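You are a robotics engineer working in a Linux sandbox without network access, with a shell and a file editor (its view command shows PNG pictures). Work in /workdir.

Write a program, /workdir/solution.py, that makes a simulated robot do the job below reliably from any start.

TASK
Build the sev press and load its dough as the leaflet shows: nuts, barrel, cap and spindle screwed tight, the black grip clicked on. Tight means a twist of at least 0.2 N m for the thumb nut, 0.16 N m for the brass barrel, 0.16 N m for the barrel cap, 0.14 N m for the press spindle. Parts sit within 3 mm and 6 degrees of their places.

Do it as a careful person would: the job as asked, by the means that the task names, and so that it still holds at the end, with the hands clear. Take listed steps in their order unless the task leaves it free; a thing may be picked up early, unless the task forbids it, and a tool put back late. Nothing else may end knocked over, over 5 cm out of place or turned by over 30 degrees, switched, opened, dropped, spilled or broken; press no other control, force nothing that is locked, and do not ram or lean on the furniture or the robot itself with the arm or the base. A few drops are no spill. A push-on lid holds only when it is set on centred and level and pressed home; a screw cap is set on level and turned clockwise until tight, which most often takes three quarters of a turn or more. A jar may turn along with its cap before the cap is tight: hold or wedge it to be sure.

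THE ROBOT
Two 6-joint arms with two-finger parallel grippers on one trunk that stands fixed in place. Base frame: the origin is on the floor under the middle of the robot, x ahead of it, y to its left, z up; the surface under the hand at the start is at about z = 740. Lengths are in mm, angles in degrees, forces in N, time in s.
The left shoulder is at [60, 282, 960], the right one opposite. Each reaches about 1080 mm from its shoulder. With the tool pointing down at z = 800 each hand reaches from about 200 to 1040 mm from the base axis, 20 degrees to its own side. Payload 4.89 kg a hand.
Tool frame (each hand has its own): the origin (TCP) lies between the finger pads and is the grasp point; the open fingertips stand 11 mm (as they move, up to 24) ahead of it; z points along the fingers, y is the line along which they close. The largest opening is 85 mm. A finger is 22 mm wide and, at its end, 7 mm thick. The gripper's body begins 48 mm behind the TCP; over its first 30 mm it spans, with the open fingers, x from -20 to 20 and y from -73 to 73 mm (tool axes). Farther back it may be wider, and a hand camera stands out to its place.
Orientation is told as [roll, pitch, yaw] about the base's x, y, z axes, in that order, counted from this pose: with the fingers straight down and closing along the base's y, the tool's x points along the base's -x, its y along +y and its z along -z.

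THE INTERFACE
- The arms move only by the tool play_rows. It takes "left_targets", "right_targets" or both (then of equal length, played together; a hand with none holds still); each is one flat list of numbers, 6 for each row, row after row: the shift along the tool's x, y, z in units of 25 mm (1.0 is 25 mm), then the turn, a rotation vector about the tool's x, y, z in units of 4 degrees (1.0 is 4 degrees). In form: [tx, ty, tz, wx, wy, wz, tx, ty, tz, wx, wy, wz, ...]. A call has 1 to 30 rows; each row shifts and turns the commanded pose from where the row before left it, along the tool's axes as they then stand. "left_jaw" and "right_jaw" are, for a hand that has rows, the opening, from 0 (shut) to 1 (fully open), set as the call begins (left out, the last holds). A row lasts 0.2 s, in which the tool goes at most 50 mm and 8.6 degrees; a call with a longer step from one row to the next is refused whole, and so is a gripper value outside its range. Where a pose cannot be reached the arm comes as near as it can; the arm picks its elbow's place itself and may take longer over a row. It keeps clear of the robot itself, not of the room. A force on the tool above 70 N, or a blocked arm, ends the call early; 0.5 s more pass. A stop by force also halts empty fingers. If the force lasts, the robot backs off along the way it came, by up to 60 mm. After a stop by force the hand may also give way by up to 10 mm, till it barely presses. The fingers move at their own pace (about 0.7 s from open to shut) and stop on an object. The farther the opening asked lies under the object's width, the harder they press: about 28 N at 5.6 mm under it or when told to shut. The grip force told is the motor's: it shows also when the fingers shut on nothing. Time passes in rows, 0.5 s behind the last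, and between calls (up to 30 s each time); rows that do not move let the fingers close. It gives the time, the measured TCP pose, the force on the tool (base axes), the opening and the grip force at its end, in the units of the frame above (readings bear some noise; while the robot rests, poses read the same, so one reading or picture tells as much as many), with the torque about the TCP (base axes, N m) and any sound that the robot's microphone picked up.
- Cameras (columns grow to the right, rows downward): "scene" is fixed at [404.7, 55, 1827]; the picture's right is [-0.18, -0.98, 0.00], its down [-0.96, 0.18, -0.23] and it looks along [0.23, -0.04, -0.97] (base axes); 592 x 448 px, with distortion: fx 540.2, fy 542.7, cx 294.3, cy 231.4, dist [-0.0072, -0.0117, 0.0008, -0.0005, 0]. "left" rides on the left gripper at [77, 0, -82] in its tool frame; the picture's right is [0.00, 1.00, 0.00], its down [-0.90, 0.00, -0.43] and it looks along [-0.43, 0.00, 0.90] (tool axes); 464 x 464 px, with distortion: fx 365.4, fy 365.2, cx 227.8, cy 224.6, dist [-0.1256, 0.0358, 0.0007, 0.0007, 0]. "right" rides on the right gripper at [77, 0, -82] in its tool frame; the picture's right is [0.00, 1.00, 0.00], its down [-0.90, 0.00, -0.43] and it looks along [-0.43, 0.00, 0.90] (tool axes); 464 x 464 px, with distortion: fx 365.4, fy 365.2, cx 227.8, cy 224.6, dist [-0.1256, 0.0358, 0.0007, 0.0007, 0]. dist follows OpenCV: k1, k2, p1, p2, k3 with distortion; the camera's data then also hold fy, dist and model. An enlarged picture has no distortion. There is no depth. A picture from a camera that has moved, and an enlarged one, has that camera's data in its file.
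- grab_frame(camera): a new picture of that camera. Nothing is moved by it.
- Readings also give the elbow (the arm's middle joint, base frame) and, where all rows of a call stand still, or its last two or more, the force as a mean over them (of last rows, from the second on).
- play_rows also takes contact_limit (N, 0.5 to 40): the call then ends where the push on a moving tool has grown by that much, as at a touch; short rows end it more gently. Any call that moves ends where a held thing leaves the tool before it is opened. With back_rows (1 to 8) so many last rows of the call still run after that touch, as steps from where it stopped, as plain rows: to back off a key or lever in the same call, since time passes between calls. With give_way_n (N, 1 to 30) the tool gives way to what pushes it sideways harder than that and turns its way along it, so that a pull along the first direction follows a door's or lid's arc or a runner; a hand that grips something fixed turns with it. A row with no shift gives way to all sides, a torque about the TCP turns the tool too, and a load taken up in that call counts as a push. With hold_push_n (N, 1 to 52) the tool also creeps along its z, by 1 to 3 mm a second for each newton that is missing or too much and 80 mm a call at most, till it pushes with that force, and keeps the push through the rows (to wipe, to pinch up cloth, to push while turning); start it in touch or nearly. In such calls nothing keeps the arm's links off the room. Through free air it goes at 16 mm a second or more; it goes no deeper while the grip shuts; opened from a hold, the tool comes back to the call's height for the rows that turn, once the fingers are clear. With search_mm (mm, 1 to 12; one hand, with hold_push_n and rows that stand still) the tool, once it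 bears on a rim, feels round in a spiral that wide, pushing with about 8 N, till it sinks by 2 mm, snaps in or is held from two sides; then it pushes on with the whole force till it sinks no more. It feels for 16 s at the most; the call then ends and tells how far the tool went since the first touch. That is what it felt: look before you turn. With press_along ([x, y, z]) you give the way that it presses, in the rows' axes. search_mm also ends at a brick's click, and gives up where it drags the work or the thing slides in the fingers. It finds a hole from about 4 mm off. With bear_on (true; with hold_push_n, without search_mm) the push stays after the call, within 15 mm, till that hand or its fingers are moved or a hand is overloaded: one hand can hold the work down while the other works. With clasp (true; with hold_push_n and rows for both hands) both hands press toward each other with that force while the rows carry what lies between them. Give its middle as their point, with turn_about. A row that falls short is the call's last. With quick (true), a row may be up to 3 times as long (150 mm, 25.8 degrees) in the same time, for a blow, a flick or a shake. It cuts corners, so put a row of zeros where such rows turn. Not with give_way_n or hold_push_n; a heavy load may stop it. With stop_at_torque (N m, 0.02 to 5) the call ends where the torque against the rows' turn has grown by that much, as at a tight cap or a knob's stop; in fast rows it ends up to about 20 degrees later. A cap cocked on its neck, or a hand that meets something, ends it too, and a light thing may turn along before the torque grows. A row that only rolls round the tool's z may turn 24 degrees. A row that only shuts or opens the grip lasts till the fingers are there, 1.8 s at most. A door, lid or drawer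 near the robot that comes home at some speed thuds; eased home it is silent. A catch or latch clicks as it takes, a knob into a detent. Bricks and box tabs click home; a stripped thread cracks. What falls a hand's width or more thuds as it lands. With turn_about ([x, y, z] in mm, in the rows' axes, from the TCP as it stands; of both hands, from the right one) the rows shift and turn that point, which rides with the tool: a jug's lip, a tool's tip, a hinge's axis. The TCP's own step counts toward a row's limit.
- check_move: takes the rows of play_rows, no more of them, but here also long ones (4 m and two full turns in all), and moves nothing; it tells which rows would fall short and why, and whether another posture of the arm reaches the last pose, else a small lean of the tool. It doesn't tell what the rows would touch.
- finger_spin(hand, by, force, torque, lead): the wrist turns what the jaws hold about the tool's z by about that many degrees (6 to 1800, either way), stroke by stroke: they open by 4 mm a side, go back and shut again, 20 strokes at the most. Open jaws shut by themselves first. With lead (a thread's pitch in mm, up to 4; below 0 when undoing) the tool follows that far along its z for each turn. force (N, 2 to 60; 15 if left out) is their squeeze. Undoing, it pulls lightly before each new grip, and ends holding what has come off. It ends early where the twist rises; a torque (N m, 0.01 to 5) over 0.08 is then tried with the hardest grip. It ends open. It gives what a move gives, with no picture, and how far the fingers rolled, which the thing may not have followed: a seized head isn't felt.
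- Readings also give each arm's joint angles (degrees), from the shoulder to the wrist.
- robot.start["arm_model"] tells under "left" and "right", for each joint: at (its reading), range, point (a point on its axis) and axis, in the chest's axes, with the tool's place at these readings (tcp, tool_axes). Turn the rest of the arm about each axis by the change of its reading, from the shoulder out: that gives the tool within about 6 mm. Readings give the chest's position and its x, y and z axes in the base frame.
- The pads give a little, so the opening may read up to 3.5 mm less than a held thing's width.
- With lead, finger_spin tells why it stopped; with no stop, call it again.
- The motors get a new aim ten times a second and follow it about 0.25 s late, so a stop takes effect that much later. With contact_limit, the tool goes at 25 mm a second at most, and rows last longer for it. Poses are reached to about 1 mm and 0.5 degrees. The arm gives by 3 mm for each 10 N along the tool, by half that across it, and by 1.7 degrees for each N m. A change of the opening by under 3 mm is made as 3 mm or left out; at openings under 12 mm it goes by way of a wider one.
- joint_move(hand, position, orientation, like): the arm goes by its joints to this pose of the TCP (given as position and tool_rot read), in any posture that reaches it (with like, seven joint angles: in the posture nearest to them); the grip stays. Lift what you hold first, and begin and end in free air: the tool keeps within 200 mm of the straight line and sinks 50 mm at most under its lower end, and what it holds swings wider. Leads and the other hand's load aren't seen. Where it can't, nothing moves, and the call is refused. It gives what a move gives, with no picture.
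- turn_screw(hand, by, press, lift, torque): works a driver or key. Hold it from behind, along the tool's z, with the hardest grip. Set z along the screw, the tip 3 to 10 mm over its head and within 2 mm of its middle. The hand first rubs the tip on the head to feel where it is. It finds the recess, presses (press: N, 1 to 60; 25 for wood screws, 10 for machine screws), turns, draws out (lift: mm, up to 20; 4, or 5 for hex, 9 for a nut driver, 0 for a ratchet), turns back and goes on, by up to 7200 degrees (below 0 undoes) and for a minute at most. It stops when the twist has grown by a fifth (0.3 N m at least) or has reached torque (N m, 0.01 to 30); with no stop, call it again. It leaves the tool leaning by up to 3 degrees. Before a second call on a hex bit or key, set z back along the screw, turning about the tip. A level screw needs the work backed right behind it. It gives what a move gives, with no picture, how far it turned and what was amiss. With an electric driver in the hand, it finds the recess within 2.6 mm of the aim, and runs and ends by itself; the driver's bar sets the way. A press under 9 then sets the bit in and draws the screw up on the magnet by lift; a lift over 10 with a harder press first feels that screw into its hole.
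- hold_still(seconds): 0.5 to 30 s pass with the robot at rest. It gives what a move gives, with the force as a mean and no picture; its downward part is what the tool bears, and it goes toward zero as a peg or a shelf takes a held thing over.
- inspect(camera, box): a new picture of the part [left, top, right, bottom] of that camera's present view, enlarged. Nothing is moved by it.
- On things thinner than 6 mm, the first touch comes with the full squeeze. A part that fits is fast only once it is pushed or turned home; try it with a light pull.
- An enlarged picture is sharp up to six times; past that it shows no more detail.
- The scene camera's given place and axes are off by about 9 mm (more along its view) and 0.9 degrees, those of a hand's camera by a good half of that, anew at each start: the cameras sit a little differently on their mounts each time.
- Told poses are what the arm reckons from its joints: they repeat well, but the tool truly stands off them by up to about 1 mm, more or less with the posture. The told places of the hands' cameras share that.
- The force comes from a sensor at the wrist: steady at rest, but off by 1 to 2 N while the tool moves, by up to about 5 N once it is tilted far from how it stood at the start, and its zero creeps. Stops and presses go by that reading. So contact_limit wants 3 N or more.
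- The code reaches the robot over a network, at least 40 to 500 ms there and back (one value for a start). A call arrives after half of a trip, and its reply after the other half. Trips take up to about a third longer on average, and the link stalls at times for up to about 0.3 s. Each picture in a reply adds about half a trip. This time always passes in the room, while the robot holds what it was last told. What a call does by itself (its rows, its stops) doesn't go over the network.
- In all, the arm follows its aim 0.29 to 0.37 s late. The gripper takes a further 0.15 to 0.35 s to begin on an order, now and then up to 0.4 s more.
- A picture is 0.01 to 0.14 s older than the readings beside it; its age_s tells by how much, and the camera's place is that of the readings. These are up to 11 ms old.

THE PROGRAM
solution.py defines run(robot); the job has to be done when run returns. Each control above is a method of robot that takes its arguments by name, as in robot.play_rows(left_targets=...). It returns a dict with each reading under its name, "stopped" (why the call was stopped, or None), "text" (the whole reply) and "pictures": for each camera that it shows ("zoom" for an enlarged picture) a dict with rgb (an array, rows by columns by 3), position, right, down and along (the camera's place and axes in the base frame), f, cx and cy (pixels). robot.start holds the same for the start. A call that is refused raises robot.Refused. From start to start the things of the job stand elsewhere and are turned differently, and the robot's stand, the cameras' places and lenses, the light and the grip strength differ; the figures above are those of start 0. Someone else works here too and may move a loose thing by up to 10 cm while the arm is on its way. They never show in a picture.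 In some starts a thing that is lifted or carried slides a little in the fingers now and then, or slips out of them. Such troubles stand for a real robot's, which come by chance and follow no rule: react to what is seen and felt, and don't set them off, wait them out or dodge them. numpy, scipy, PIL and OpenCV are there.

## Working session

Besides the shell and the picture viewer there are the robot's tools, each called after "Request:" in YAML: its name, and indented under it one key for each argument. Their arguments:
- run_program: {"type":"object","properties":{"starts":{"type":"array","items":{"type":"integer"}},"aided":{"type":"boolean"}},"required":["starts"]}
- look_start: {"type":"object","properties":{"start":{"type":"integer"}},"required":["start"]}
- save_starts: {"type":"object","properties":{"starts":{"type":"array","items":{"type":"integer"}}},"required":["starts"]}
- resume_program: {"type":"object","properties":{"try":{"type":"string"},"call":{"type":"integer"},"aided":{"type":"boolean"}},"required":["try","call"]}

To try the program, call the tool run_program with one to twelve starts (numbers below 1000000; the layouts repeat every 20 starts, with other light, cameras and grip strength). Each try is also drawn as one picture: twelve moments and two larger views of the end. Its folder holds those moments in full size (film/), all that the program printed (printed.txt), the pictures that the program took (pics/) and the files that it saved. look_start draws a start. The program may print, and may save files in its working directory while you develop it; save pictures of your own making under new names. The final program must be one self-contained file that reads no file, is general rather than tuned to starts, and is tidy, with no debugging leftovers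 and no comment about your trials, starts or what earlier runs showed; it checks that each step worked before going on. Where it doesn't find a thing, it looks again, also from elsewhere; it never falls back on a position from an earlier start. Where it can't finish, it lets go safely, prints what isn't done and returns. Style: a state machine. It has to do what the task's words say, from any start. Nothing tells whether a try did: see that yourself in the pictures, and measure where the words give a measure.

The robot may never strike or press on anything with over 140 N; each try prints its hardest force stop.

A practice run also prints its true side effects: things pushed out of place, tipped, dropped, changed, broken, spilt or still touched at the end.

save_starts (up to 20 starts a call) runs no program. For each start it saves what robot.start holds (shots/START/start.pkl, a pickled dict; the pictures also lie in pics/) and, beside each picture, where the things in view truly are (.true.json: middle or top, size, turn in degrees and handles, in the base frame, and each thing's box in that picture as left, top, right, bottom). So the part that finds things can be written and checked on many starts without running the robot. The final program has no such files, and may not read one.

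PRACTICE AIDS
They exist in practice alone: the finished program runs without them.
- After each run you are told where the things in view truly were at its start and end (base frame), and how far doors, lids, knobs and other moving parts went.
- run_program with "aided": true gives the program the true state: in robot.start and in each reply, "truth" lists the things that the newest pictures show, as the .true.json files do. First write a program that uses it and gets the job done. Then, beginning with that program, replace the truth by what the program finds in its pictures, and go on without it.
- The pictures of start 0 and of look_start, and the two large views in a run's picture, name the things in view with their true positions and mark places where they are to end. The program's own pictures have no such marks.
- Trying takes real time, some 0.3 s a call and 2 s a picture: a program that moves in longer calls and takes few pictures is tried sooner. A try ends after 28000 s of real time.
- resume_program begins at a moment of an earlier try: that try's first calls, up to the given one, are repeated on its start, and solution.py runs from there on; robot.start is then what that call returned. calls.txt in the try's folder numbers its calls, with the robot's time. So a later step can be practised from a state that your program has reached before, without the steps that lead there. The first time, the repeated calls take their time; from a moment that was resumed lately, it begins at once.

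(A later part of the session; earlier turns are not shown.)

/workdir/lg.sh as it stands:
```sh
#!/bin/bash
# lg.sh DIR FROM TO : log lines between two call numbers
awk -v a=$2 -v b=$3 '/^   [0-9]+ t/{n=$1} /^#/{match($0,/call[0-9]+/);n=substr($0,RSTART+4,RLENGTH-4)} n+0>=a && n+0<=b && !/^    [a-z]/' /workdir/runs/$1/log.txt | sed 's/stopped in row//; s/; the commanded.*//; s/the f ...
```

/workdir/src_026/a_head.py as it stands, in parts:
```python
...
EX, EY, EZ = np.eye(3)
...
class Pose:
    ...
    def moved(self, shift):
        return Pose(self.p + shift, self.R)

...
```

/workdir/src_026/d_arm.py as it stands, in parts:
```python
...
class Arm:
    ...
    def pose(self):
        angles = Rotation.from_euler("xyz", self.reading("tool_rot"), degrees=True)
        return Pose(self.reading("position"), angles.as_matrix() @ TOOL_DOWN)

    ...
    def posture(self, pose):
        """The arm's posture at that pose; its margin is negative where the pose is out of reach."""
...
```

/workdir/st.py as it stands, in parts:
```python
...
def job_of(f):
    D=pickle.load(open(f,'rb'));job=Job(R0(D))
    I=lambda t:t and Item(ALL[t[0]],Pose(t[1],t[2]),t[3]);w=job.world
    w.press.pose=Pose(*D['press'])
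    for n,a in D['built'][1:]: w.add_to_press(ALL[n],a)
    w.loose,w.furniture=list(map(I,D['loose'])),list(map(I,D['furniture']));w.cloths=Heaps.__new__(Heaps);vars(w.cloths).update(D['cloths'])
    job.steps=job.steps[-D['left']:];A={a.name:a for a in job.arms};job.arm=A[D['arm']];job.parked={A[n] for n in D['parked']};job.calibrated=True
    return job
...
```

```bash
cd /workdir; ./lg.sh 026_start130 176 194 185 | grep -v ",107[45]\.[0-9]\]" | cut -c1-185; sed -n 252,272p runs/026_start130/log.txt | cut -c1-140; cat st.py
```

```text
# locate cradle call176 t270.1
   177 t303.2 r n9 jaw=85 p[449.9,-480.3,1071.2] r[0.0,0.3,0.2] F[0.1,-0.1,0.4] T[0.0,0.02,0.0] w85.2 g0.1   
   178 t306.7 l n9 jaw=85 p[498.5,106.8,852.2] r[0.0,0.2,8.9] F[0.2,-0.5,-0.3] T[0.07,0.03,0.01] w85.2 g0.0   
   180 t309.0 l n6 jaw=85 p[499.9,105.3,851.8] r[-0.2,-0.2,128.6] F[0.2,-0.1,-0.1] T[0.01,0.04,0.0] w85.2 g0.0   
  > locate.recognise v[179,181] cradle sc0.68 su239 p[499.9,105.2,753.5] tilt179.8 yaw88.9 TRUE [516.0,104.0,747.0] tilt180 z[740.0,754.0]
# pick cradle call181 t309.0
  > grasp None
  > grasp None
  > grasp tool50 lean130 Band(width=68,height=5,depth=3.3) pad[-6.5  0.  13.2] open82
   182 t314.9 l n7 jaw=82 p[483.8,132.7,784.0] r[0.1,50.0,118.8] F[-1.6,-1.4,-0.7] T[0.0,-0.26,0.17] w82.3 g0.0   
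  > pick.fit v[179,181,183] cradle sc0.70 su367 p[499.8,105.3,753.5] tilt179.7 yaw88.9 TRUE [516.0,104.0,747.0] tilt180 z[740.0,754.0]
  > pick.fit v[183] cradle sc0.70 su134 p[499.5,105.4,753.3] tilt179.8 yaw88.9 TRUE [516.0,104.0,747.0] tilt180 z[740.0,754.0]
   184 t316.3 l n1  p[484.1,133.8,784.8] r[0.2,50.0,118.8] F[-1.9,-1.5,-0.8] T[0.01,-0.29,0.21] w82.3 g0.1   
   185 t319.3 l n11 contact=4 p[497.3,110.5,761.5] r[0.1,50.0,119.3] F[-1.7,-1.3,-0.5] T[0.01,-0.26,0.2] w82.3 g0.1   
   186 t321.4 l n1 jaw=0 p[497.3,110.6,761.5] r[0.2,50.0,119.4] F[-1.8,-2.0,-0.6] T[0.05,-0.33,0.24] w68.0 g29.9   
   187 t323.0 l n4  p[497.4,110.4,789.7] r[0.2,49.9,119.4] F[-1.7,-1.8,-2.4] T[0.02,-0.28,0.21] w68.0 g30.3   
# set_down cradle call187 t323.0
   188 t327.7 l n18  p[505.9,88.1,807.8] r[0.1,-57.9,-30.3] F[-1.8,-2.6,-4.6] T[-0.02,-0.5,0.32] w68.0 g30.6   
  > see_load.fit v[189] cradle sc0.62 su96 p[514.1,83.6,803.4] tilt73.0 yaw-146.7 TRUE [516.0,68.0,799.0] tilt72 z[716.0,881.0]
  > see_load.best_fit v[189] cradle sc0.64 su101 p[513.9,83.7,803.2] tilt72.7 yaw-147.2 TRUE [516.0,68.0,799.0] tilt72 z[716.0,881.0]
   190 t330.5 l n7 contact=4 p[506.0,88.1,789.6] r[0.1,-57.8,-30.2] F[-1.9,-2.6,-4.7] T[-0.01,-0.52,0.34] w68.0 g31.1   
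   191 t331.9 l n1 jaw=81 p[505.9,88.2,789.6] r[0.1,-57.9,-30.2] F[-1.7,-2.6,-3.2] T[-0.01,-0.51,0.33] w81.1 g0.0   
   192 t333.4 l n3  p[480.5,102.8,808.2] r[0.1,-57.9,-30.2] F[-1.7,-2.7,-3.4] T[-0.02,-0.54,0.31] w81.1 g0.0   
# survey cradle call192 t333.4
  SETBACK there is no free way for the hand
  found 
# recover cradle call192 t333.4
   193 t335.4 l n1 jaw=85 p[480.6,102.8,808.0] r[0.1,-57.9,-30.2] F[-1.4,-2.6,-3.2] T[0.0,-0.51,0.29] w85.2 g0.1   
   194 t338.4 l n11 contact=10 p[454.3,117.2,826.9] r[0.1,-57.8,-30.2] F[-1.6,-2.4,-3.2] T[-0.03,-0.51,0.29] w85.2 g0.1   
# survey cradle call194 t338.4
  SETBACK there is no free way for the hand
  found 
# recover cradle call194 t338.4
# survey cradle call192 t333.4
  SETBACK there is no free way for the hand
  found 
    brass barrel sc0.74 su425 p[674.7, -261.8, 750.4] tilt0.3 yaw-0.0 
    barrel cap sc0.69 su271 p[638.9, -183.8, 750.9] tilt0.5 yaw-0.0 
    black hand grip sc0.73 su319 p[560.8, -224.9, 741.0] tilt12.7 yaw-1.5 
    dough roll sc0.71 su202 p[888.5, -182.5, 759.2] tilt89.5 yaw88.8 
    thumb nut sc0.76 su221 p[623.4, 341.6, 748.8] tilt4.6 yaw0.2 
    thumb nut sc0.73 su211 p[623.5, 301.0, 748.9] tilt1.4 yaw0.0 
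    thumb nut sc0.76 su226 p[623.3, 241.8, 748.9] tilt4.7 yaw-0.1 
    steel die sc0.63 su282 p[603.0, -95.5, 749.7] tilt0.5 yaw0.0 
    white piston sc0.60 su178 p[801.6, -39.9, 746.5] tilt17.4 yaw90.0 
    press spindle sc0.49 su135 p[791.0, -72.0, 756.0] tilt81.5 yaw-150.4 
    cradle sc1.00 su0 p[514.2, 83.6, 785.1] tilt73.1 yaw-146.5 
    board sc0.82 su339 p[728.7, 345.5, 739.8] tilt0.1 yaw-0.0 
    board sc0.80 su413 p[728.5, -184.2, 740.0] tilt0.1 yaw-0.1 
    cradle rails sc1.00 su0 p[728.7, 345.5, 739.8] tilt0.1 yaw-0.0 
    spindle holder sc1.00 su0 p[728.5, -184.2, 740.0] tilt0.1 yaw-0.1 
    leaflet sc1.00 su0 p[888.6, 78.7, 739.9] tilt30.0 yaw2.0 
    wall sc1.00 su0 p[1071.6, 80.7, 739.9] tilt0.0 yaw0.0
# recover cradle call192 t333.4
exec(open('data.py').read())
ALL={s.name:s for s in list(globals().values()) if isinstance(s,Shape)}
class R0:
    def __init__(s,D): s.start={**D['readings'],**D['start'],'pictures':D['lens']}
def job_of(f):
    D=pickle.load(open(f,'rb'));job=Job(R0(D))
    I=lambda t:t and Item(ALL[t[0]],Pose(t[1],t[2]),t[3]);w=job.world
    w.press.pose=Pose(*D['press'])
    for n,a in D['built'][1:]: w.add_to_press(ALL[n],a)
    w.loose,w.furniture=list(map(I,D['loose'])),list(map(I,D['furniture']));w.cloths=Heaps.__new__(Heaps);vars(w.cloths).update(D['cloths'])
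    job.steps=job.steps[-D['left']:];A={a.name:a for a in job.arms};job.arm=A[D['arm']];job.parked={A[n] for n in D['parked']};job.calibrated=True
    return job
def gs(g): return g and f"tool{180-(g.pose@g.hold.inverse()).tilt:.0f} lean{180-g.hold.tilt:.0f} w{g.band.width} h{g.band.height} pad{g.hold.apply(g.band.height*EZ).round(1)} open{g.opening:.0f}"
exec(open('ov.py').read().split("if __name__")[0].split('\n',1)[1])
def brief(it): return f"{it.shape.name} sc{it.score:.2f} su{it.support:.0f} p{it.pose.p.round(1).tolist()} m{it.middle.round().tolist()} tilt{it.pose.tilt:.1f} yaw{bearing(it.pose.R[:,0]):.1f}"
```

```bash
cd /workdir; ls runs/026_start130/ | tr '\n' ' '; ./lg.sh 026_start130 195 216 150 | grep -v "^#\|found\|SETB"; cat src/d_arm.py
```

```text
calls.txt film film.png log.txt pics printed.txt solution.py state104.pkl state115.pkl state124.pkl state137.pkl state45.pkl state54.pkl state67.pkl state79.pkl state93.pkl views.pkl    195 t339.8 l n1 jaw=85 p[454.3,117.2,826.9] r[0.1,-57.8,-30.2] F[-1.7,-2.5,-3.3] T[-0.03,-0.53,0.29] w85.2 g0.1   
   196 t342.8 l n11 contact=10 p[428.7,132.1,845.2] r[0.1,-57.9,-30.2] F[-1.9,-2.7,-3.8] T[-0.04,-0.6,0.33] w85.2 g0.0   
   197 t344.1 l n1 jaw=85 p[428.7,132.1,845.1] r[0.1,-57.8,-30.2] F[-1.7,-2.6,-3.7] T[-0.04,-0.58,0.3] w85.2 g0.1   
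   198 t347.1 l n11 contact=10 p[403.0,146.8,864.2] r[0.1,-57.8,-30.2] F[-1.8,-3.1,-4.2] T[-0.03,-0.63,0.36] w85.2 g0.0   
   199 t348.4 l n1 jaw=85 p[403.0,146.8,864.2] r[0.1,-57.8,-30.2] F[-1.4,-2.9,-3.6] T[-0.01,-0.54,0.31] w85.2 g0.1   
   200 t349.7 l n11 contact=10 p[402.7,148.0,864.1] r[0.1,-57.8,-30.2] F[-1.5,-2.7,-3.6] T[-0.03,-0.55,0.3] w85.2 g0.1   
   201 t351.0 l n1 jaw=85 p[402.7,148.0,864.1] r[0.1,-57.8,-30.2] F[-1.9,-2.8,-3.5] T[-0.02,-0.56,0.33] w85.2 g0.0   
   202 t352.2 l n11 contact=10 p[402.7,148.0,864.1] r[0.1,-57.8,-30.2] F[-1.6,-2.7,-3.6] T[-0.03,-0.55,0.31] w85.2 g0.0   
   203 t353.5 l n1 jaw=85 p[402.7,148.0,864.1] r[0.1,-57.8,-30.2] F[-1.7,-2.6,-3.7] T[-0.04,-0.56,0.31] w85.2 g0.0   
   204 t354.7 l n11 contact=10 p[402.7,148.0,864.1] r[0.1,-57.8,-30.2] F[-1.8,-2.8,-3.6] T[-0.02,-0.57,0.34] w85.2 g0.1   
   205 t356.0 l n1 jaw=85 p[402.7,148.0,864.1] r[0.1,-57.8,-30.2] F[-1.9,-2.6,-3.6] T[-0.04,-0.56,0.32] w85.2 g0.0   
   206 t357.2 l n11 contact=10 p[402.7,148.0,864.1] r[0.1,-57.8,-30.2] F[-1.7,-2.8,-3.5] T[-0.02,-0.55,0.33] w85.2 g0.1   
   207 t358.6 l n1 jaw=85 p[402.7,148.0,864.1] r[0.1,-57.8,-30.2] F[-1.6,-2.7,-3.7] T[-0.03,-0.55,0.31] w85.2 g0.2   
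   208 t359.8 l n11 contact=10 p[402.7,148.0,864.1] r[0.1,-57.8,-30.2] F[-1.6,-2.5,-3.7] T[-0.05,-0.56,0.3] w85.2 g0.1   
   209 t361.0 l n1 jaw=85 p[402.7,148.0,864.1] r[0.1,-57.8,-30.2] F[-1.5,-2.8,-3.7] T[-0.03,-0.56,0.32] w85.2 g0.0   
   210 t362.2 l n11 contact=10 p[402.7,148.0,864.1] r[0.1,-57.8,-30.2] F[-1.5,-2.5,-3.9] T[-0.06,-0.58,0.29] w85.2 g0.0   
   211 t363.6 l n1 jaw=85 p[402.7,148.0,864.1] r[0.1,-57.8,-30.2] F[-1.7,-2.6,-3.4] T[-0.03,-0.53,0.31] w85.2 g0.0   
   212 t364.8 l n11 contact=10 p[402.7,148.0,864.1] r[0.1,-57.8,-30.2] F[-1.7,-2.7,-3.4] T[-0.01,-0.54,0.31] w85.2 g0.1   
   213 t366.1 l n1 jaw=85 p[402.7,148.0,864.1] r[0.1,-57.8,-30.2] F[-1.7,-2.6,-3.5] T[-0.03,-0.56,0.31] w85.2 g0.0   
   214 t367.4 l n11 contact=10 p[402.7,148.0,864.1] r[0.1,-57.8,-30.2] F[-1.5,-2.6,-3.5] T[-0.03,-0.54,0.29] w85.2 g0.0   


# ---------------------------------------------------------------- arms

UPPER_ARM, FOREARM, WRIST_ASIDE, WRIST_AHEAD, TOOL_LENGTH = 425.0, 392.2, 133.5, 100.0, 242.0
CAMERA_AT, CAMERA_LOOKS = np.array([77.0, 0.0, -81.0]), unit([-0.43, 0.0, 0.903])
FULL_OPENING, SPIN_LIMIT = 85.0, 166.0
ROW_SHIFT, ROW_TURN, ROW_ROLL, MOST_ROWS = 48.0, 8.4, 23.8, 30
STILL = np.zeros(6)


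class Setback(Exception):
    """A step did not go as it should; the state machine decides what to do about it."""


class Posture:
    """The arm's swing about its column, and the wrist's nod, lean and spin (degrees)."""

    def __init__(self, angles, joints, margin):
        self.angles, self.joints, self.margin = np.array(angles), joints, margin

    @property
    def spin(self):
        return self.angles[3]


def wrist_rotation(angles):
    swung, nod, lean, spin = angles
    return turn(EZ, swung) @ turn(EY, nod) @ turn(EX, lean) @ turn(EZ, spin) @ TOOL_DOWN


def rolls(degrees, rate=ROW_ROLL):
    """Rows that turn the tool about its own axis; clockwise, seen from behind it, if positive."""
    count = math.ceil(abs(degrees) / rate)
    return [np.array([0, 0, 0, 0, 0, degrees / count]) for _ in range(count)]


class Arm:
    def __init__(self, robot, name, readings):
        self.robot, self.name, self.readings = robot, name, readings
        self.side = 1 if name == "left" else -1
        model = robot.start["arm_model"][name]
        self.column = np.array(model["point"][0]) + robot.start["chest position"]
        self.lens = robot.start["pictures"][name]
        self.mount = np.zeros(6)
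        self.load = None  # the item in the fingers, its pose given in the tool's frame
        self.heard = ""
        self.missed = []  # poses that the arm did not get to

    # What the arm knows of itself

    def reading(self, key):
        return self.readings[f"{self.name}_{key}"]

    @property
    def pose(self):
        angles = Rotation.from_euler("xyz", self.reading("tool_rot"), degrees=True)
        return Pose(self.reading("position"), angles.as_matrix() @ TOOL_DOWN)

    @property
    def opening(self):
        return self.reading("gripper_width")

    @property
    def spin(self):
        return self.posture(self.pose).spin

    @property
    def twist(self):
        """The torque against a clockwise turn, seen from above."""
        return self.reading("ft_torque")[2]

    @property
    def held(self):
        return Item(self.load.shape, self.pose @ self.load.pose)

    def posture(self, pose):
        """The arm's posture at that pose; its margin is negative where the pose is out of reach."""
        wrist = pose.p - TOOL_LENGTH * pose.axis - self.column
        out = max(math.hypot(wrist[0], wrist[1]), WRIST_ASIDE + 1)
        swung = bearing(wrist) + self.side * math.degrees(math.asin(WRIST_ASIDE / out))
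        local = turn(EZ, -swung) @ pose.R @ TOOL_DOWN
        nod = math.atan2(local[0, 2], local[2, 2])
        lean = -math.degrees(math.asin(np.clip(local[1, 2], -1, 1)))
        spin = math.degrees(math.atan2(local[1, 0], local[1, 1]))
        joint = wrist - WRIST_AHEAD * (heading(swung) * math.cos(nod) - EZ * math.sin(nod))
        ahead, nod = joint @ heading(swung), math.degrees(nod)
        stretch = math.hypot(ahead, joint[2])
        joints = self.column + np.array([joint, joint + self.side * WRIST_ASIDE * heading(swung - 90)])
        within_range = min(UPPER_ARM + FOREARM - 6 - stretch, stretch - 190, out - WRIST_ASIDE - 60, 72 - abs(lean),
                           50 - nod, nod + 90, 50 if abs(spin) < SPIN_LIMIT + 3 else -1)
        clear_of_itself = min(56 - self.side * lean, joints[:, 0].min() - 100, max(nod + 52, ahead - 235))
        return Posture((swung, nod, lean, spin), joints, min(within_range, clear_of_itself))

    def spun(self, pose, spin):
        """That pose, turned about the tool's axis till the wrist stands at that spin."""
        return Pose(pose.p, wrist_rotation([*self.posture(pose).angles[:3], spin]))

    def line(self, start, goal, shift=ROW_SHIFT):
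        """Poses from start to goal, one a row. The TCP goes straight; spin that is left over comes last."""
        a, b = self.posture(start).angles, self.posture(goal).angles
        count = max(1, math.ceil(np.linalg.norm(goal.p - start.p) / shift))
        steady = np.clip(a[3] - (b[0] - a[0]), -SPIN_LIMIT, SPIN_LIMIT)
        left_over = b[3] - steady - np.clip(b[3] - steady, -7 * count, 7 * count)
        b[3] -= left_over
        while True:
            poses = [Pose(start.p + t * (goal.p - start.p), wrist_rotation(a + t * (b - a)))
                     for t in np.arange(1, count + 1) / count]
            most = max(np.linalg.norm(rotvec(p.R.T @ q.R)) for p, q in zip([start] + poses, poses))
            if most <= ROW_TURN:
                break
            count = max(count + 1, int(count * most / ROW_TURN))
        for row in rolls(-left_over):
            poses.append(poses[-1] @ Pose(R=turn(EZ, row[5])))
        return poses

    # Moving

    def call(self, control, **arguments):
        reply = getattr(self.robot, control)(**arguments)
        self.readings.update(reply)
        self.heard += str(reply.get("heard", ""))
        return reply

    def targets(self, rows):
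        """Rows of (shift in mm, turn in degrees) as the robot takes them."""
        return {f"{self.name}_targets": (np.array(rows) / ([25] * 3 + [4] * 3)).round(5).ravel().tolist()}

    def play(self, rows, opening=None, **options):
        """Plays the rows. Returns why they were stopped, or None."""
        if opening is not None:
            options[f"{self.name}_jaw"] = float(np.clip(opening / FULL_OPENING, 0, 1))
        for first in range(0, len(rows), MOST_ROWS):
            stopped = self.call("play_rows", **self.targets(rows[first:first + MOST_ROWS]), **options)["stopped"]
            if stopped:
                return stopped
        return None

    def rows_through(self, poses):
        steps = [a.inverse() @ b for a, b in zip([self.pose] + poses, poses)]
        return [np.r_[step.p, rotvec(step.R)] for step in steps]

    def follow(self, poses, opening=None, **options):
        """Goes through the poses, and goes on after a stop for a load that has only wobbled in the fingers."""
        for _ in range(4):
            stopped = self.play(self.rows_through(poses), opening, **options)
            if not (stopped and "left the tool" in stopped and self.holds()):
                break
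            ways = [self.pose.inverse() @ pose for pose in poses]
            nearest = np.argmin([np.linalg.norm(np.r_[way.p, rotvec(way.R)]) for way in ways])
            poses = self.line(self.pose, poses[nearest], 10) + poses[nearest + 1:]
        return stopped

    def move(self, goal, opening=None, shift=ROW_SHIFT, **options):
        return self.follow(self.line(self.pose, goal, shift), opening, **options)

    def creep(self, goal, slack=2.5, limit=4.0):
        """Goes straight and slowly, the last bit slowest, and stops at a touch. Returns the way that is left."""
        left = np.inf
        while left > slack:
            way = goal.p - self.pose.p
            length = np.linalg.norm(way)
            marks = np.r_[np.arange(0, min(length, 6), 1.5), np.arange(6, length - 0.5, 4.5)][::-1]
            stopped = self.follow([goal.moved(-mark * unit(way)) for mark in marks], contact_limit=limit)
            left = (goal.p - self.pose.p) @ unit(way)
            if not stopped or length - left < 1.5 or self.load and not self.holds():
                break
        return left

    def settle(self, goal, within=0.5):
        """Moves to a pose close by and takes out what the arm falls short of it."""
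        for _ in range(3):
            if self.pose.near(goal, within, within) or self.move(goal, shift=15):
                break

    def set_jaws(self, opening):
        """Drives the fingers till they are at that opening or press on something."""
        for _ in range(4):
            self.play([STILL], opening)
            pressing = self.opening > opening and self.reading("gripper_force") > 8
            if pressing or abs(self.opening - opening) < 2.5:
                break

    def resting_squeeze(self):
        """The grip force once the fingers stand still; on a soft thing they may overshoot and come back."""
        for _ in range(5):
            opening, force = self.opening, self.reading("gripper_force")
            self.play([STILL])
            if abs(self.opening - opening) < 0.5:
                break
        return (force + self.reading("gripper_force")) / 2

    def holds(self):
        """Whether the fingers press on their load. Dough answers faintly, so they feel more than once."""
        for _ in range(3 if self.load else 0):
            if self.opening > 5 and self.reading("gripper_force") > (0.8 if self.load.shape is DOUGH else 8):
                return True
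            self.play([STILL])
        return False

    def let_go(self, room):
        """Opens the fingers by that much."""
        opening = min(self.opening + room, FULL_OPENING)
        self.set_jaws(opening)
        if self.opening < opening - 4:
            raise Setback("the fingers do not open")
        self.load = None

    # Looking

    def look(self, point=None, radius=0.0):
        """A picture of the whole view, or enlarged round a ball at that point."""
        rows, columns = self.lens["rgb"].shape[:2]
        box = [0, 0, columns, rows]
        if point is not None:
            camera = self.pose @ Pose(CAMERA_AT, np.c_[EY, np.cross(CAMERA_LOOKS, EY), CAMERA_LOOKS])
            seen = camera.nudged(self.mount).local(point)
            slant = seen[:2] / max(seen[2], 1)
            pixel = self.lens["f"] * slant * (1 + self.lens["dist"][0] * min(slant @ slant, 0.6))
            half = np.clip(1.1 * self.lens["f"] * radius / max(seen[2], 1), 42, min(rows, columns) / 2)
            middle = np.clip(pixel + [self.lens["cx"], self.lens["cy"]], half, [columns - half, rows - half])
            box = [int(round(v)) for v in (*(middle - half), *(middle + half))]
        return View(self.robot.inspect(camera=self.name, box=box)["pictures"]["zoom"], self)


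def move_together(goals):
    """Moves both arms at once, each to its goal, in free air."""
    plans = {arm: arm.rows_through(arm.line(arm.pose, goal)) for arm, goal in goals.items()}
    count = max(map(len, plans.values()))
    for first in range(0, count, MOST_ROWS):
        targets = {}
        for arm, rows in plans.items():
            targets.update(arm.targets((rows + [STILL] * (count - len(rows)))[first:first + MOST_ROWS]))
        next(iter(plans)).call("play_rows", **targets)
```

```bash
cd /workdir; cat build.sh; head -20 data.py; cat > t38.py <<'E'
exec(open('st.py').read())
job=job_of('runs/026_start130/state137.pkl');w=job.world;arm=job.arms[0]
for p in ([505.9,88.2,789.6],[480.5,102.8,808.2],[454.3,117.2,826.9],[428.7,132.1,845.2],[403,146.8,864.2]):
    arm.readings['left_position']=p;arm.readings['left_tool_rot']=[0.1,-57.9,-30.2]
    P=arm.posture(arm.pose);print(p,P.angles.round(),P.margin,P.joints.round().tolist(),[round(arm.posture(arm.pose.moved(h*EZ)).margin) for h in (30,60,100,150)])
E
python t38.py
```

```text
#!/bin/bash
# build.sh [dev [statefile]] : dev adds the logging wrapper
cd /workdir; cat src/[a-i]_*.py > solution.py
if [ -n "$1" ]; then cat exp/debug.py >> solution.py; sed -i 's/print(f"{self.step.shape.name}: fitted")/pass/' solution.py; fi
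if [ "$1" = fault ]; then cat exp/fault.py >> solution.py; fi
if [ -n "$2" ]; then sed -i "s|^RESUME=None|RESUME='$2'|; s|def run(self):|def run(self, state=None):|; s|^        state = self.survey|        state = state or self.survey|" solution.py; fi
python -c "import runpy;runpy.run_path('solution.py')"
exec(open('dev.py').read())
def unpack(d,mount=None):
    a=FakeArm(dict(h=d['h'],p=d['tp'],R=d['tR']),mount,d['w'])
    return View(dict(rgb=d['rgb'],position=d['p'],right=d['R'][:,0],down=d['R'][:,1],along=d['R'][:,2],f=d['f'],cx=d['c'][0],cy=d['c'][1]),a)
def data(s):
    return pickle.load(open(sorted(glob.glob(f'runs/*_start{s}/data.pkl'))[-1],'rb'))
def true_base(s):
    b=[t for t in truth(s) if t['name']=='press base'][0]
    return Pose([*b['centre'][:2],740],turn(EZ,b['yaw']))
LAYOUTS=[0,1,2,3,6,10,12,13,14,15,16,18]
LOOSE=[DISH,SLEEVE,SLEEVE,SLEEVE,CRADLE,NUT,NUT,NUT,DIE,BARREL,DOUGH,PISTON,CAP,SPINDLE,GRIP]
def mounts(s):
    f=f'v/mount{s}.pkl'
    if not os.path.exists(f):
        D=data(s);pickle.dump({h:calibrate([unpack(d) for d in D['cal',h]],true_base(s))[0] for h in('left','right')},open(f,'wb'))
    return pickle.load(open(f,'rb'))
def survey(s):
    M=mounts(s);return [unpack(d,M[d['h']]) for d in data(s)['survey']]
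def true_middle(t):
    c=np.array(t['centre'])
[505.9, 88.2, 789.6] [-18. -57. -10.  -6.] 32.65641895855118 [[277.0, 208.0, 834.0], [235.0, 81.0, 834.0]] [33, 33, 33, 33]
[480.5, 102.8, 808.2] [-17. -57. -11.  -7.] 6.435269395315345 [[251.0, 221.0, 853.0], [212.0, 94.0, 853.0]] [6, 6, 6, 6]
[454.3, 117.2, 826.9] [-16. -57. -12.  -8.] -5.084764650100269 [[225.0, 235.0, 872.0], [188.0, 106.0, 872.0]] [-5, -5, -5, -5]
[428.7, 132.1, 845.2] [-14. -57. -14.  -9.] -4.859560167905947 [[198.0, 248.0, 890.0], [166.0, 119.0, 890.0]] [-10, -14, -12, -5]
[403, 146.8, 864.2] [-12. -57. -16. -10.] -39.562775741245076 [[172.0, 261.0, 909.0], [145.0, 130.0, 909.0]] [-47, -48, -40, -17]
```

```bash
cd /workdir; cat src/e_survey.py; sed -n 1,30p src/g_calib.py
```

```text
# ---------------------------------------------------------------- finding things

TABLE_HEIGHT = 740.0
SUNK = 6.0  # a fit that lies deeper than this under the ground is wrong


def in_the_way(items, point):
    """Those of the items that may hide a part at that point from a camera."""
    return [item for item in items if item.gap(point) < 70 and item.shape not in (BOARD, RAILS, LEAFLET, WALL)]


def attitudes(shape):
    """The ways a loose thing may rest, in groups from the likeliest to the rarest."""
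    def leaning(tilts, step, yaws=(0,)):
        return [turn(EZ, side) @ turn(EY, tilt) @ turn(EZ, yaw)
                for tilt in tilts for side in range(0, 360, step) for yaw in yaws]

    if shape is SPINDLE:
        return [[np.eye(3)] + leaning((76, 90), 10)]
    if shape is CRADLE:
        return [leaning((0, 180), 360, range(0, 120, 6)), leaning((20, 160), 60, range(0, 120, 12))]
    flat = leaning((0, 180), 360, range(0, shape.period or 1, 10))
    groups = [leaning((20,), 45), leaning((45, 160), 30), leaning((90,), 15)]
    return [flat, groups[0] + groups[2], groups[1]] if shape.can_lie else [flat, *groups]


def wobbles(pose, shape, tilt, first=0):
    """The pose leaning by that much to each side about the thing's middle."""
    middle = pose.apply(shape.middle)
    turns = [turn(heading(first + side), tilt) for side in range(0, 360, 60)]
    return [Pose(middle - R @ pose.R @ shape.middle, R @ pose.R) for R in turns]


def polish(item, views, convincing, ground, occluders=(), cell=1.0):
    """Fits again from poses round the item's, for as long as that gives a better fit."""
    shape, tilts = item.shape, [4, 9, 16]
    for attempt in range(7):
        if item.score > convincing or not tilts:
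            break
        tilt = tilts.pop(0)
        guesses = wobbles(item.pose, shape, tilt, 23 * attempt)
        guesses += [item.pose @ Pose(R=turn(EZ, yaw)) for yaw in range(4, shape.period, 4)]
        starts = search(shape, views, guesses, shift_grid(5, 6, cell), cell, occluders)[:4]
        rivals = [fit(shape, views, pose, occluders=occluders) for _, pose in starts]
        rivals.append(fit(shape, views, item.pose, (tilt / 4, tilt / 5, 1, 0.7, 0.5, 0.3, 0.3), occluders=occluders))
        rival = max(rivals, key=lambda rival: rival.support)
        if rival.support > item.support + 3 and rival.lowest > ground - SUNK:
            item, tilts = rival, [4, 9, 16]
    return item


def identify(shape, views, spot, radius, ground, convincing, occluders=(), starts=3, cell=1.3):
    """The pose of a thing that rests near the spot, on or a little over the ground at that height."""
    best, floor = Item(shape, Pose(spot), 0.0, -np.inf), ground + 7
    for group in attitudes(shape):
        guesses = []
        for R in group:
            middle = R @ shape.middle
            guesses.append(Pose([spot[0] - middle[0], spot[1] - middle[1], floor - (shape.cloud @ R[2]).min()], R))
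        found = search(shape, views, guesses, shift_grid(radius, 9, cell), cell, occluders)[:starts]
        guesses = [guess for _, pose in found[:3] for guess in wobbles(pose, shape, 9)]
        for _, start in found + search(shape, views, guesses, shift_grid(6, 6, cell), cell, occluders)[:starts]:
            item = fit(shape, views, start, (2, 1.5, 1, 0.7, 0.5, 0.3), occluders=occluders)
            if item.support > best.support and item.lowest > ground - SUNK:
                best = item
        if best.score > convincing:
            break
    return best


def convincing_score(shape):
    """What a good fit scores in close views; some outlines show less clearly than others."""
    return 0.62 if shape in (CRADLE, SPINDLE, DOUGH) else 0.7


def recognise(item, views, ground, occluders):
    """The exact pose, from close views, of a part that is known roughly."""
    ground = ground if item.lowest < ground + 22 else item.lowest - 7
    convincing = convincing_score(item.shape)
    rivals = [best_fit(item.shape, views, [item.pose], shift_grid(6, 6, 1.0), occluders=occluders),
              identify(item.shape, views, item.middle, 14, ground, convincing, occluders, 8)]
    best = max(rivals, key=lambda rival: (rival.lowest > ground - SUNK, rival.support))
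    return polish(best, views, convincing, ground, occluders)


class TopView:
    """The table seen from straight above, put together from several views. Bare table has colour 1."""
    CELL = 2.0

    def __init__(self, views):
        self.views, self.known = views, []
        xs, ys = np.arange(290, 1010, self.CELL), np.arange(-600, 720, self.CELL)
        self.points = np.stack(np.broadcast_arrays(xs[:, None], ys, TABLE_HEIGHT + 12), -1)
        self.shown = np.zeros((len(views), *self.points.shape[:2]), bool)
        self.edges = np.zeros((len(views), 3, *self.points.shape[:2]), np.float16)
        layers = np.full((len(views), *self.points.shape), np.inf, np.float32)
        for view, layer, shown, edges in zip(views, layers, self.shown, self.edges):
            pixels = view.project(self.points).astype(np.float32)
            shown |= ((pixels > 0) & (pixels < view.size)).all(-1)
            shown[shown] = view.shows(self.points[shown])
            shown &= cv2.erode(shown.astype(np.uint8), np.ones((11, 11))) > 0
            image = cv2.remap(view.image, pixels, None, cv2.INTER_LINEAR)
            edges[:], colours = edge_tensor(image, shown), image[shown]
            low, high = np.percentile(colours.sum(1), (55, 90))
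            layer[shown] = colours / np.median(colours[(colours.sum(1) >= low) & (colours.sum(1) <= high)], axis=0)
        self.unexplained = self.shown.copy()
        self.free = self.shown.any(0)
        layers.sort(0)
        count = self.shown.sum(0)[None, ..., None]
        median = sum(np.take_along_axis(layers, (count - k) // 2, 0)[0] for k in (0, 1)) / 2
        red, green, blue = np.moveaxis(np.where(self.free[..., None], median, 1), -1, 0)
        self.light = (red + green + blue) / 3
        self.maps = {"gold": np.clip((green - blue - 0.07) / 0.12, 0, 1),
                     "red": np.clip((red - green - 0.17) / 0.1, 0, 1) * (green - blue < 0.1),
                     "blue": np.clip((blue - red - 0.15) / 0.1, 0, 1)}
        self.plain = 1 - np.max(list(self.maps.values()), axis=0)
        self.maps["wood"] = np.clip((0.88 - self.light) / 0.1, 0, 1) * (red > blue) * self.plain
        self.on_board = np.zeros_like(self.free)

    def views_of(self, point, count=4):
        """The nearest views that show that point."""
        shown = [view for view in self.views if view.shows(np.array([point]), 20)[0]]
        return sorted(shown, key=lambda view: np.linalg.norm(view.camera.p - point))[:count]

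    def hull(self, points, margin):
        """The cells within the margin of the points' hull."""
        cells = np.clip((points[:, :2] - self.points[0, 0, :2]) / self.CELL, -2000, 2000)
        corners = cv2.convexHull(np.round(cells[:, ::-1]).astype(np.int32))
        mask = cv2.fillConvexPoly(np.zeros(self.free.shape, np.uint8), corners, 1)
        cv2.polylines(mask, [corners], True, 1, round(2 * margin / self.CELL))
        return mask > 0

    def explain(self, item):
        """Takes a known thing out of each view. A board stays, as things lie on it."""
        self.known.append(item)
        if item.shape is BOARD:
            self.on_board |= self.hull(item.cloud, 1)
            return
        for view, unexplained in zip(self.views, self.unexplained):
            eye = view.camera.p
            for cloud in item.shape.clouds:
                rays = item.pose.apply(cloud) - eye
                reach = (eye[2] - self.points[0, 0, 2]) / np.maximum(-rays[:, 2:], 10)
                unexplained &= ~self.hull(eye + reach * rays, 4)

    def colour_map(self, colour, radius=20.0):
        """How much each cell looks like a thing of that colour that is not known yet."""
        votes = self.unexplained.sum(0)
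        if colour == "pale":  # pale things show only by edges that face all ways
            edges = sum(edges * np.float32(edges[0] * shown) for edges, shown in zip(self.edges, self.unexplained))
            edges = edges / np.maximum(votes, 2)
            strength, cosine, sine = (cv2.GaussianBlur(m * self.plain, (0, 0), radius / 5) for m in edges)
            looks = 3 * np.maximum(strength - 1.15 * np.hypot(cosine, sine), 0)
        elif colour == "black":
            wood = np.median(self.light[self.on_board & self.free]) if (self.on_board & self.free).any() else 1.0
            level = np.where(self.on_board, wood, 1.0)
            ground = level * cv2.medianBlur(np.clip(self.light / level * 128, 0, 255).astype(np.uint8), 51) / 128
            looks = np.clip((0.85 - self.light / ground) / 0.15, 0, 1) * self.plain
        else:
            looks = self.maps[colour]
        return (looks * self.free * (2 * votes > self.shown.sum(0))).astype(np.float32)

    def peaks(self, colour, radius, count, corners=False):
        """The middles of the patches that most look like a disc, or a square, of that colour."""
        reach = int((radius + 14) * (1.3 if corners else 1) / self.CELL)
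        x, y = np.mgrid[-reach:reach + 1, -reach:reach + 1] * self.CELL
        sizes = [np.hypot(x, y)]
        if corners:
            sizes = [np.maximum(abs(x * c + y * s), abs(y * c - x * s)) for c, s, _ in map(heading, range(-20, 21, 5))]
        looks, response = self.colour_map(colour, radius), 0
        for size in sizes:
            patch, ring = size < radius, (size > radius + 6) & (size < radius + 14)
            kernel = (patch / patch.sum() - 0.8 * ring / ring.sum()).astype(np.float32)
            response = np.maximum(response, cv2.filter2D(looks, -1, kernel, borderType=cv2.BORDER_CONSTANT))
        for _ in range(count):
            best = np.unravel_index(response.argmax(), response.shape)
            if response[best] < 0.02:
                return
            if self.views_of(self.points[best]):
                yield self.points[best]
            apart = 2 * radius if corners else radius + 12
            response[np.linalg.norm(self.points - self.points[best], axis=-1) < apart] = 0

    def find_press(self, shape, last=None):
        """The press as far as it is built: where it was last seen, or else wherever its base shows."""
        level = (20, 20, 8, 1, 1, 30)
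        if last and self.views_of(last.p):
            press = best_fit(shape, self.views_of(last.p), [last], shift_grid(8, 0, 1.0), 1.5, leeway=level)
            if press.score > 0.4:
                return press
        for spot in self.peaks("red", 78, 1):
            guesses = [Pose([*spot[:2], TABLE_HEIGHT + up], turn(EZ, yaw))
                       for yaw in range(0, shape.period, 6) for up in (-8, 0, 8)]
            press = best_fit(shape, self.views_of(spot, 1), guesses, shift_grid(20, 0, 1.0), 1.5, leeway=level)
            if press.score > 0.35:
                return press
        raise Setback("the press base is not in sight")

    def find_furniture(self):
        """The boards with what is fixed on them, and the leaflet behind them."""
        boards, fittings = [], []
        for spot in self.peaks("wood", 133, 2, corners=True):
            views = self.views_of(spot)
            guesses = [Pose([*spot[:2], TABLE_HEIGHT], turn(EZ, yaw)) for yaw in range(-20, 21, 2)]
            board = best_fit(BOARD, views, guesses, shift_grid(20, 0, 2), 2.5, 2, spreads=(4, 3, 2, 1, 1),
                             leeway=(20, 20, 0.1, 0.05, 0.05, 30))
            if board.score > 0.25:
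                boards.append(board)
                options = [(*search(shape, views, [board.pose], shift_grid(3, 0, 1))[0], shape)
                           for shape in (HOLDER, RAILS)]
                _, pose, shape = max(options, key=lambda option: option[0])
                fittings.append(Item(shape, pose))
        if not boards:
            return []
        foot = np.mean([board.pose.p for board in boards], axis=0) + 158 * EX
        guesses = [Pose(foot, turn(EZ, yaw) @ turn(EY, 30)) for yaw in range(-8, 9, 2)]
        views = self.views_of(foot + 150 * EY, 2) + self.views_of(foot - 150 * EY, 2)
        leaflet = search(LEAFLET, views, guesses, shift_grid(24, 0, 2), 2.0, boards)[0][1]
        return boards + fittings + [Item(LEAFLET, leaflet), Item(WALL, Pose(foot + 185 * EX))]

    def find_cloths(self):
        coloured = (np.maximum(self.colour_map("gold"), self.colour_map("blue")) > 0.5).astype(np.uint8)
        _, labels, sizes, _ = cv2.connectedComponentsWithStats(cv2.morphologyEx(coloured, cv2.MORPH_OPEN,
                                                                                np.ones((3, 3))))
        border = cv2.erode(self.free.astype(np.uint8), np.ones((5, 5)), borderValue=0) == 0
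        least = np.where(np.isin(labels, labels[border]), 1500, 8000)
        cloths = (labels > 0) & (sizes[labels, cv2.CC_STAT_AREA] * self.CELL ** 2 > least) & ~self.on_board
        heaps = Heaps(self, cloths)
        self.free &= heaps.field > 14
        return heaps

    def likely_spots(self, shape):
        """Where on the table the colours suggest a part of that shape."""
        radius = {"pale": shape.reach, "red": 34}.get(shape.colour, shape.solids[0].radius)
        spots = list(self.peaks(shape.colour, min(radius, 38), 6))
        if shape is SPINDLE:
            spots = [item.pose.apply(HOLDER.core) for item in self.known if item.shape is HOLDER] + spots
        return [np.array([*spot[:2], TABLE_HEIGHT]) for spot in spots]

    def find_near(self, shape, spot, radius, mistaken):
        """A part of that shape that rests near the spot, or None. It scores less where finds have proved wrong."""
        views, near = self.views_of(spot + 12 * EZ), in_the_way(self.known, spot)
        if len(views) < 2:
            return None
        item = identify(shape, views, spot, radius, spot[2], 0.62, near)
        item.score -= 0.17 * sum(other.shape is shape and np.linalg.norm(item.middle - other.middle) < 22
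                                 for other in mistaken)
        taken = any(item.overlaps(other) for other in near if other.shape is not HOLDER)
        return item if item.score > 0.3 and not taken else None

    def find_parts(self, shapes, mistaken):
        """Finds the listed parts on the table, the most telling ones first."""
        parts = []
        for shape in sorted(shapes, key=lambda shape: (shape.colour == "pale", -shape.solids[0].radius)):
            best, most = None, 0.3
            for rank, spot in enumerate(self.likely_spots(shape)):
                item = self.find_near(shape, spot, 8 + 0.5 * shape.reach, mistaken)
                if item and item.score - 0.025 * rank > most:
                    best, most = item, item.score - 0.025 * rank
                    if item.score > 0.5:
                        break
            if best:
                self.explain(best)
                parts.append(best)
        return parts

    def find_fallen(self, shape, spots, mistaken):
        """The likeliest part of that shape near one of the spots, as a list of one or none."""
        finds = filter(None, (self.find_near(shape, spot, 28, mistaken) for spot in spots))
        return sorted(finds, key=lambda item: item.score * item.support)[-1:]


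class Heaps:
    """Soft things that lie about on the table, as an obstacle."""
    HEIGHT = 40.0
    shape = None

    def __init__(self, top_view, mask):
        self.corner, self.cell = top_view.points[0, 0, :2], top_view.CELL
        self.field = np.minimum(cv2.distanceTransform((~mask).astype(np.uint8), cv2.DIST_L2, 3), 1e3) * self.cell

    def distance(self, points):
        cells = np.clip(((points[..., :2] - self.corner) / self.cell).astype(int), 0, np.array(self.field.shape) - 1)
        return np.maximum(self.field[cells[..., 0], cells[..., 1]], points[..., 2] - TABLE_HEIGHT - self.HEIGHT)


# ---------------------------------------------------------------- taking the first pictures

def survey_views(arms, attempt):
    """Pictures of the whole table, both hands going side by side. Each attempt looks from other places."""
    aside, height, yaw = ((0, 430, 0), (-45, 370, 20), (45, 370, -20))[attempt % 3]
    views, R, rows = [], tool_rotation(yaw, 12), (370, 480, 600, 730)
    for x, y in [(x, 170) for x in rows] + [(x, 430) for x in rows[::-1]]:
        goals = {}
        for arm in arms:
            eye = np.array([x, y + aside - 500 * (arm.side < 0), TABLE_HEIGHT + height])
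            poses = [Pose(eye - R @ CAMERA_AT - back * EX, R) for back in range(0, 200, 10)]
            goals[arm] = next((pose for pose in poses if arm.posture(pose).margin > 5), arm.pose)
        move_together(goals)
        views += [arm.look() for arm in arms]
    return views


def calibration_views(world, arm):
    """Pictures of the base from several sides, slants and distances."""
    middle = world.press.middle
    poses = world.viewpoints(arm, middle, 135, (100, 0, -100))
    outward = bearing(middle - arm.column)
    for aside, pitch, distance in ((-40, -22, 230), (25, 16, 300)):
        for back in (0, 30, 60, 90):
            R = tool_rotation(outward + aside, pitch)
            pose = Pose(middle - back * heading(outward) - R @ (CAMERA_AT + distance * CAMERA_LOOKS), R)
            clearance = world.clearance(arm, [pose], FULL_OPENING, floor=OVER_ALL_PARTS)
            if arm.posture(pose).margin > 8 and clearance >= FREE_AIR:
```

```bash
cd /workdir; ls runs/026_start123/film; grep -n "FAULT\|SETBACK" runs/026_start123/log.txt | cut -c1-100 | head -20; grep -n "see_press" runs/026_start123/log.txt | cut -c1-150 | awk '{print $1,$5,$6,$8,$9,$10,$11,$12}' | head -50
```

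```text
00_0s.png
01_45s.png
02_109s.png
03_176s.png
04_248s.png
05_347s.png
06_497s.png
07_699s.png
08_984s.png
09_1242s.png
10_1454s.png
11_1696s.png
272:  SETBACK it did not come up with the hand
481:  FAULT drop at 15/15
485:  SETBACK injected drop
627:  FAULT drop at 8/10
631:  SETBACK injected drop
673:  SETBACK it is not where it was seen
711:  SETBACK it is not where it was seen
750:  SETBACK it is not where it was seen
789:  SETBACK it is not where it was seen
827:  SETBACK it is not where it was seen
866:  SETBACK it is not where it was seen
905:  SETBACK it is not where it was seen
943:  SETBACK it is not where it was seen
982:  SETBACK it is not where it was seen
1020:  SETBACK it is not where it was seen
1059:  SETBACK it is not where it was seen
69: 56] press sc0.77 su160 p[687.2, 154.2, 739.9]
77: press base su119 p[687.2, 154.4, 739.5] tilt0.0
96: 76] press su283 p[687.7, 154.6, 739.6] tilt0.1
106: press sc0.71 p[687.9, 154.5, 739.6] tilt0.0 yaw116.0
125: 98] press su251 p[687.4, 154.3, 739.7] tilt0.1
134: press sc0.69 p[687.2, 154.5, 739.9] tilt0.0 yaw116.1
153: 119] press su267 p[687.4, 154.6, 739.8] tilt0.1
163: press sc0.72 p[687.5, 154.6, 739.7] tilt0.0 yaw116.4
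185: 144] press su300 p[687.5, 154.5, 739.6] tilt0.0
195: press sc0.62 p[687.3, 154.4, 739.5] tilt0.0 yaw116.2
214: 166] press su254 p[687.8, 154.8, 739.4] tilt0.1
254: press sc0.66 p[687.5, 154.2, 739.6] tilt0.0 yaw116.7
330: 259] press su268 p[686.8, 154.3, 740.0] tilt0.3
374: press sc0.64 p[687.4, 153.7, 739.7] tilt0.1 yaw116.5
393: 313] press su346 p[687.3, 153.2, 739.7] tilt0.1
436: press sc0.61 p[687.4, 153.9, 739.8] tilt0.0 yaw116.3
457: 368] press su433 p[686.6, 154.1, 740.2] tilt0.1
465: press sc0.73 p[686.6, 153.9, 740.1] tilt0.1 yaw116.4
560: 444] press su62 p[688.3, 152.2, 739.8] tilt0.2
582: press sc0.39 p[688.0, 152.1, 740.1] tilt0.0 yaw104.2
602: 478] press su265 p[688.2, 151.9, 740.3] tilt0.0
611: press sc0.44 p[688.2, 152.3, 740.2] tilt0.0 yaw104.3
```

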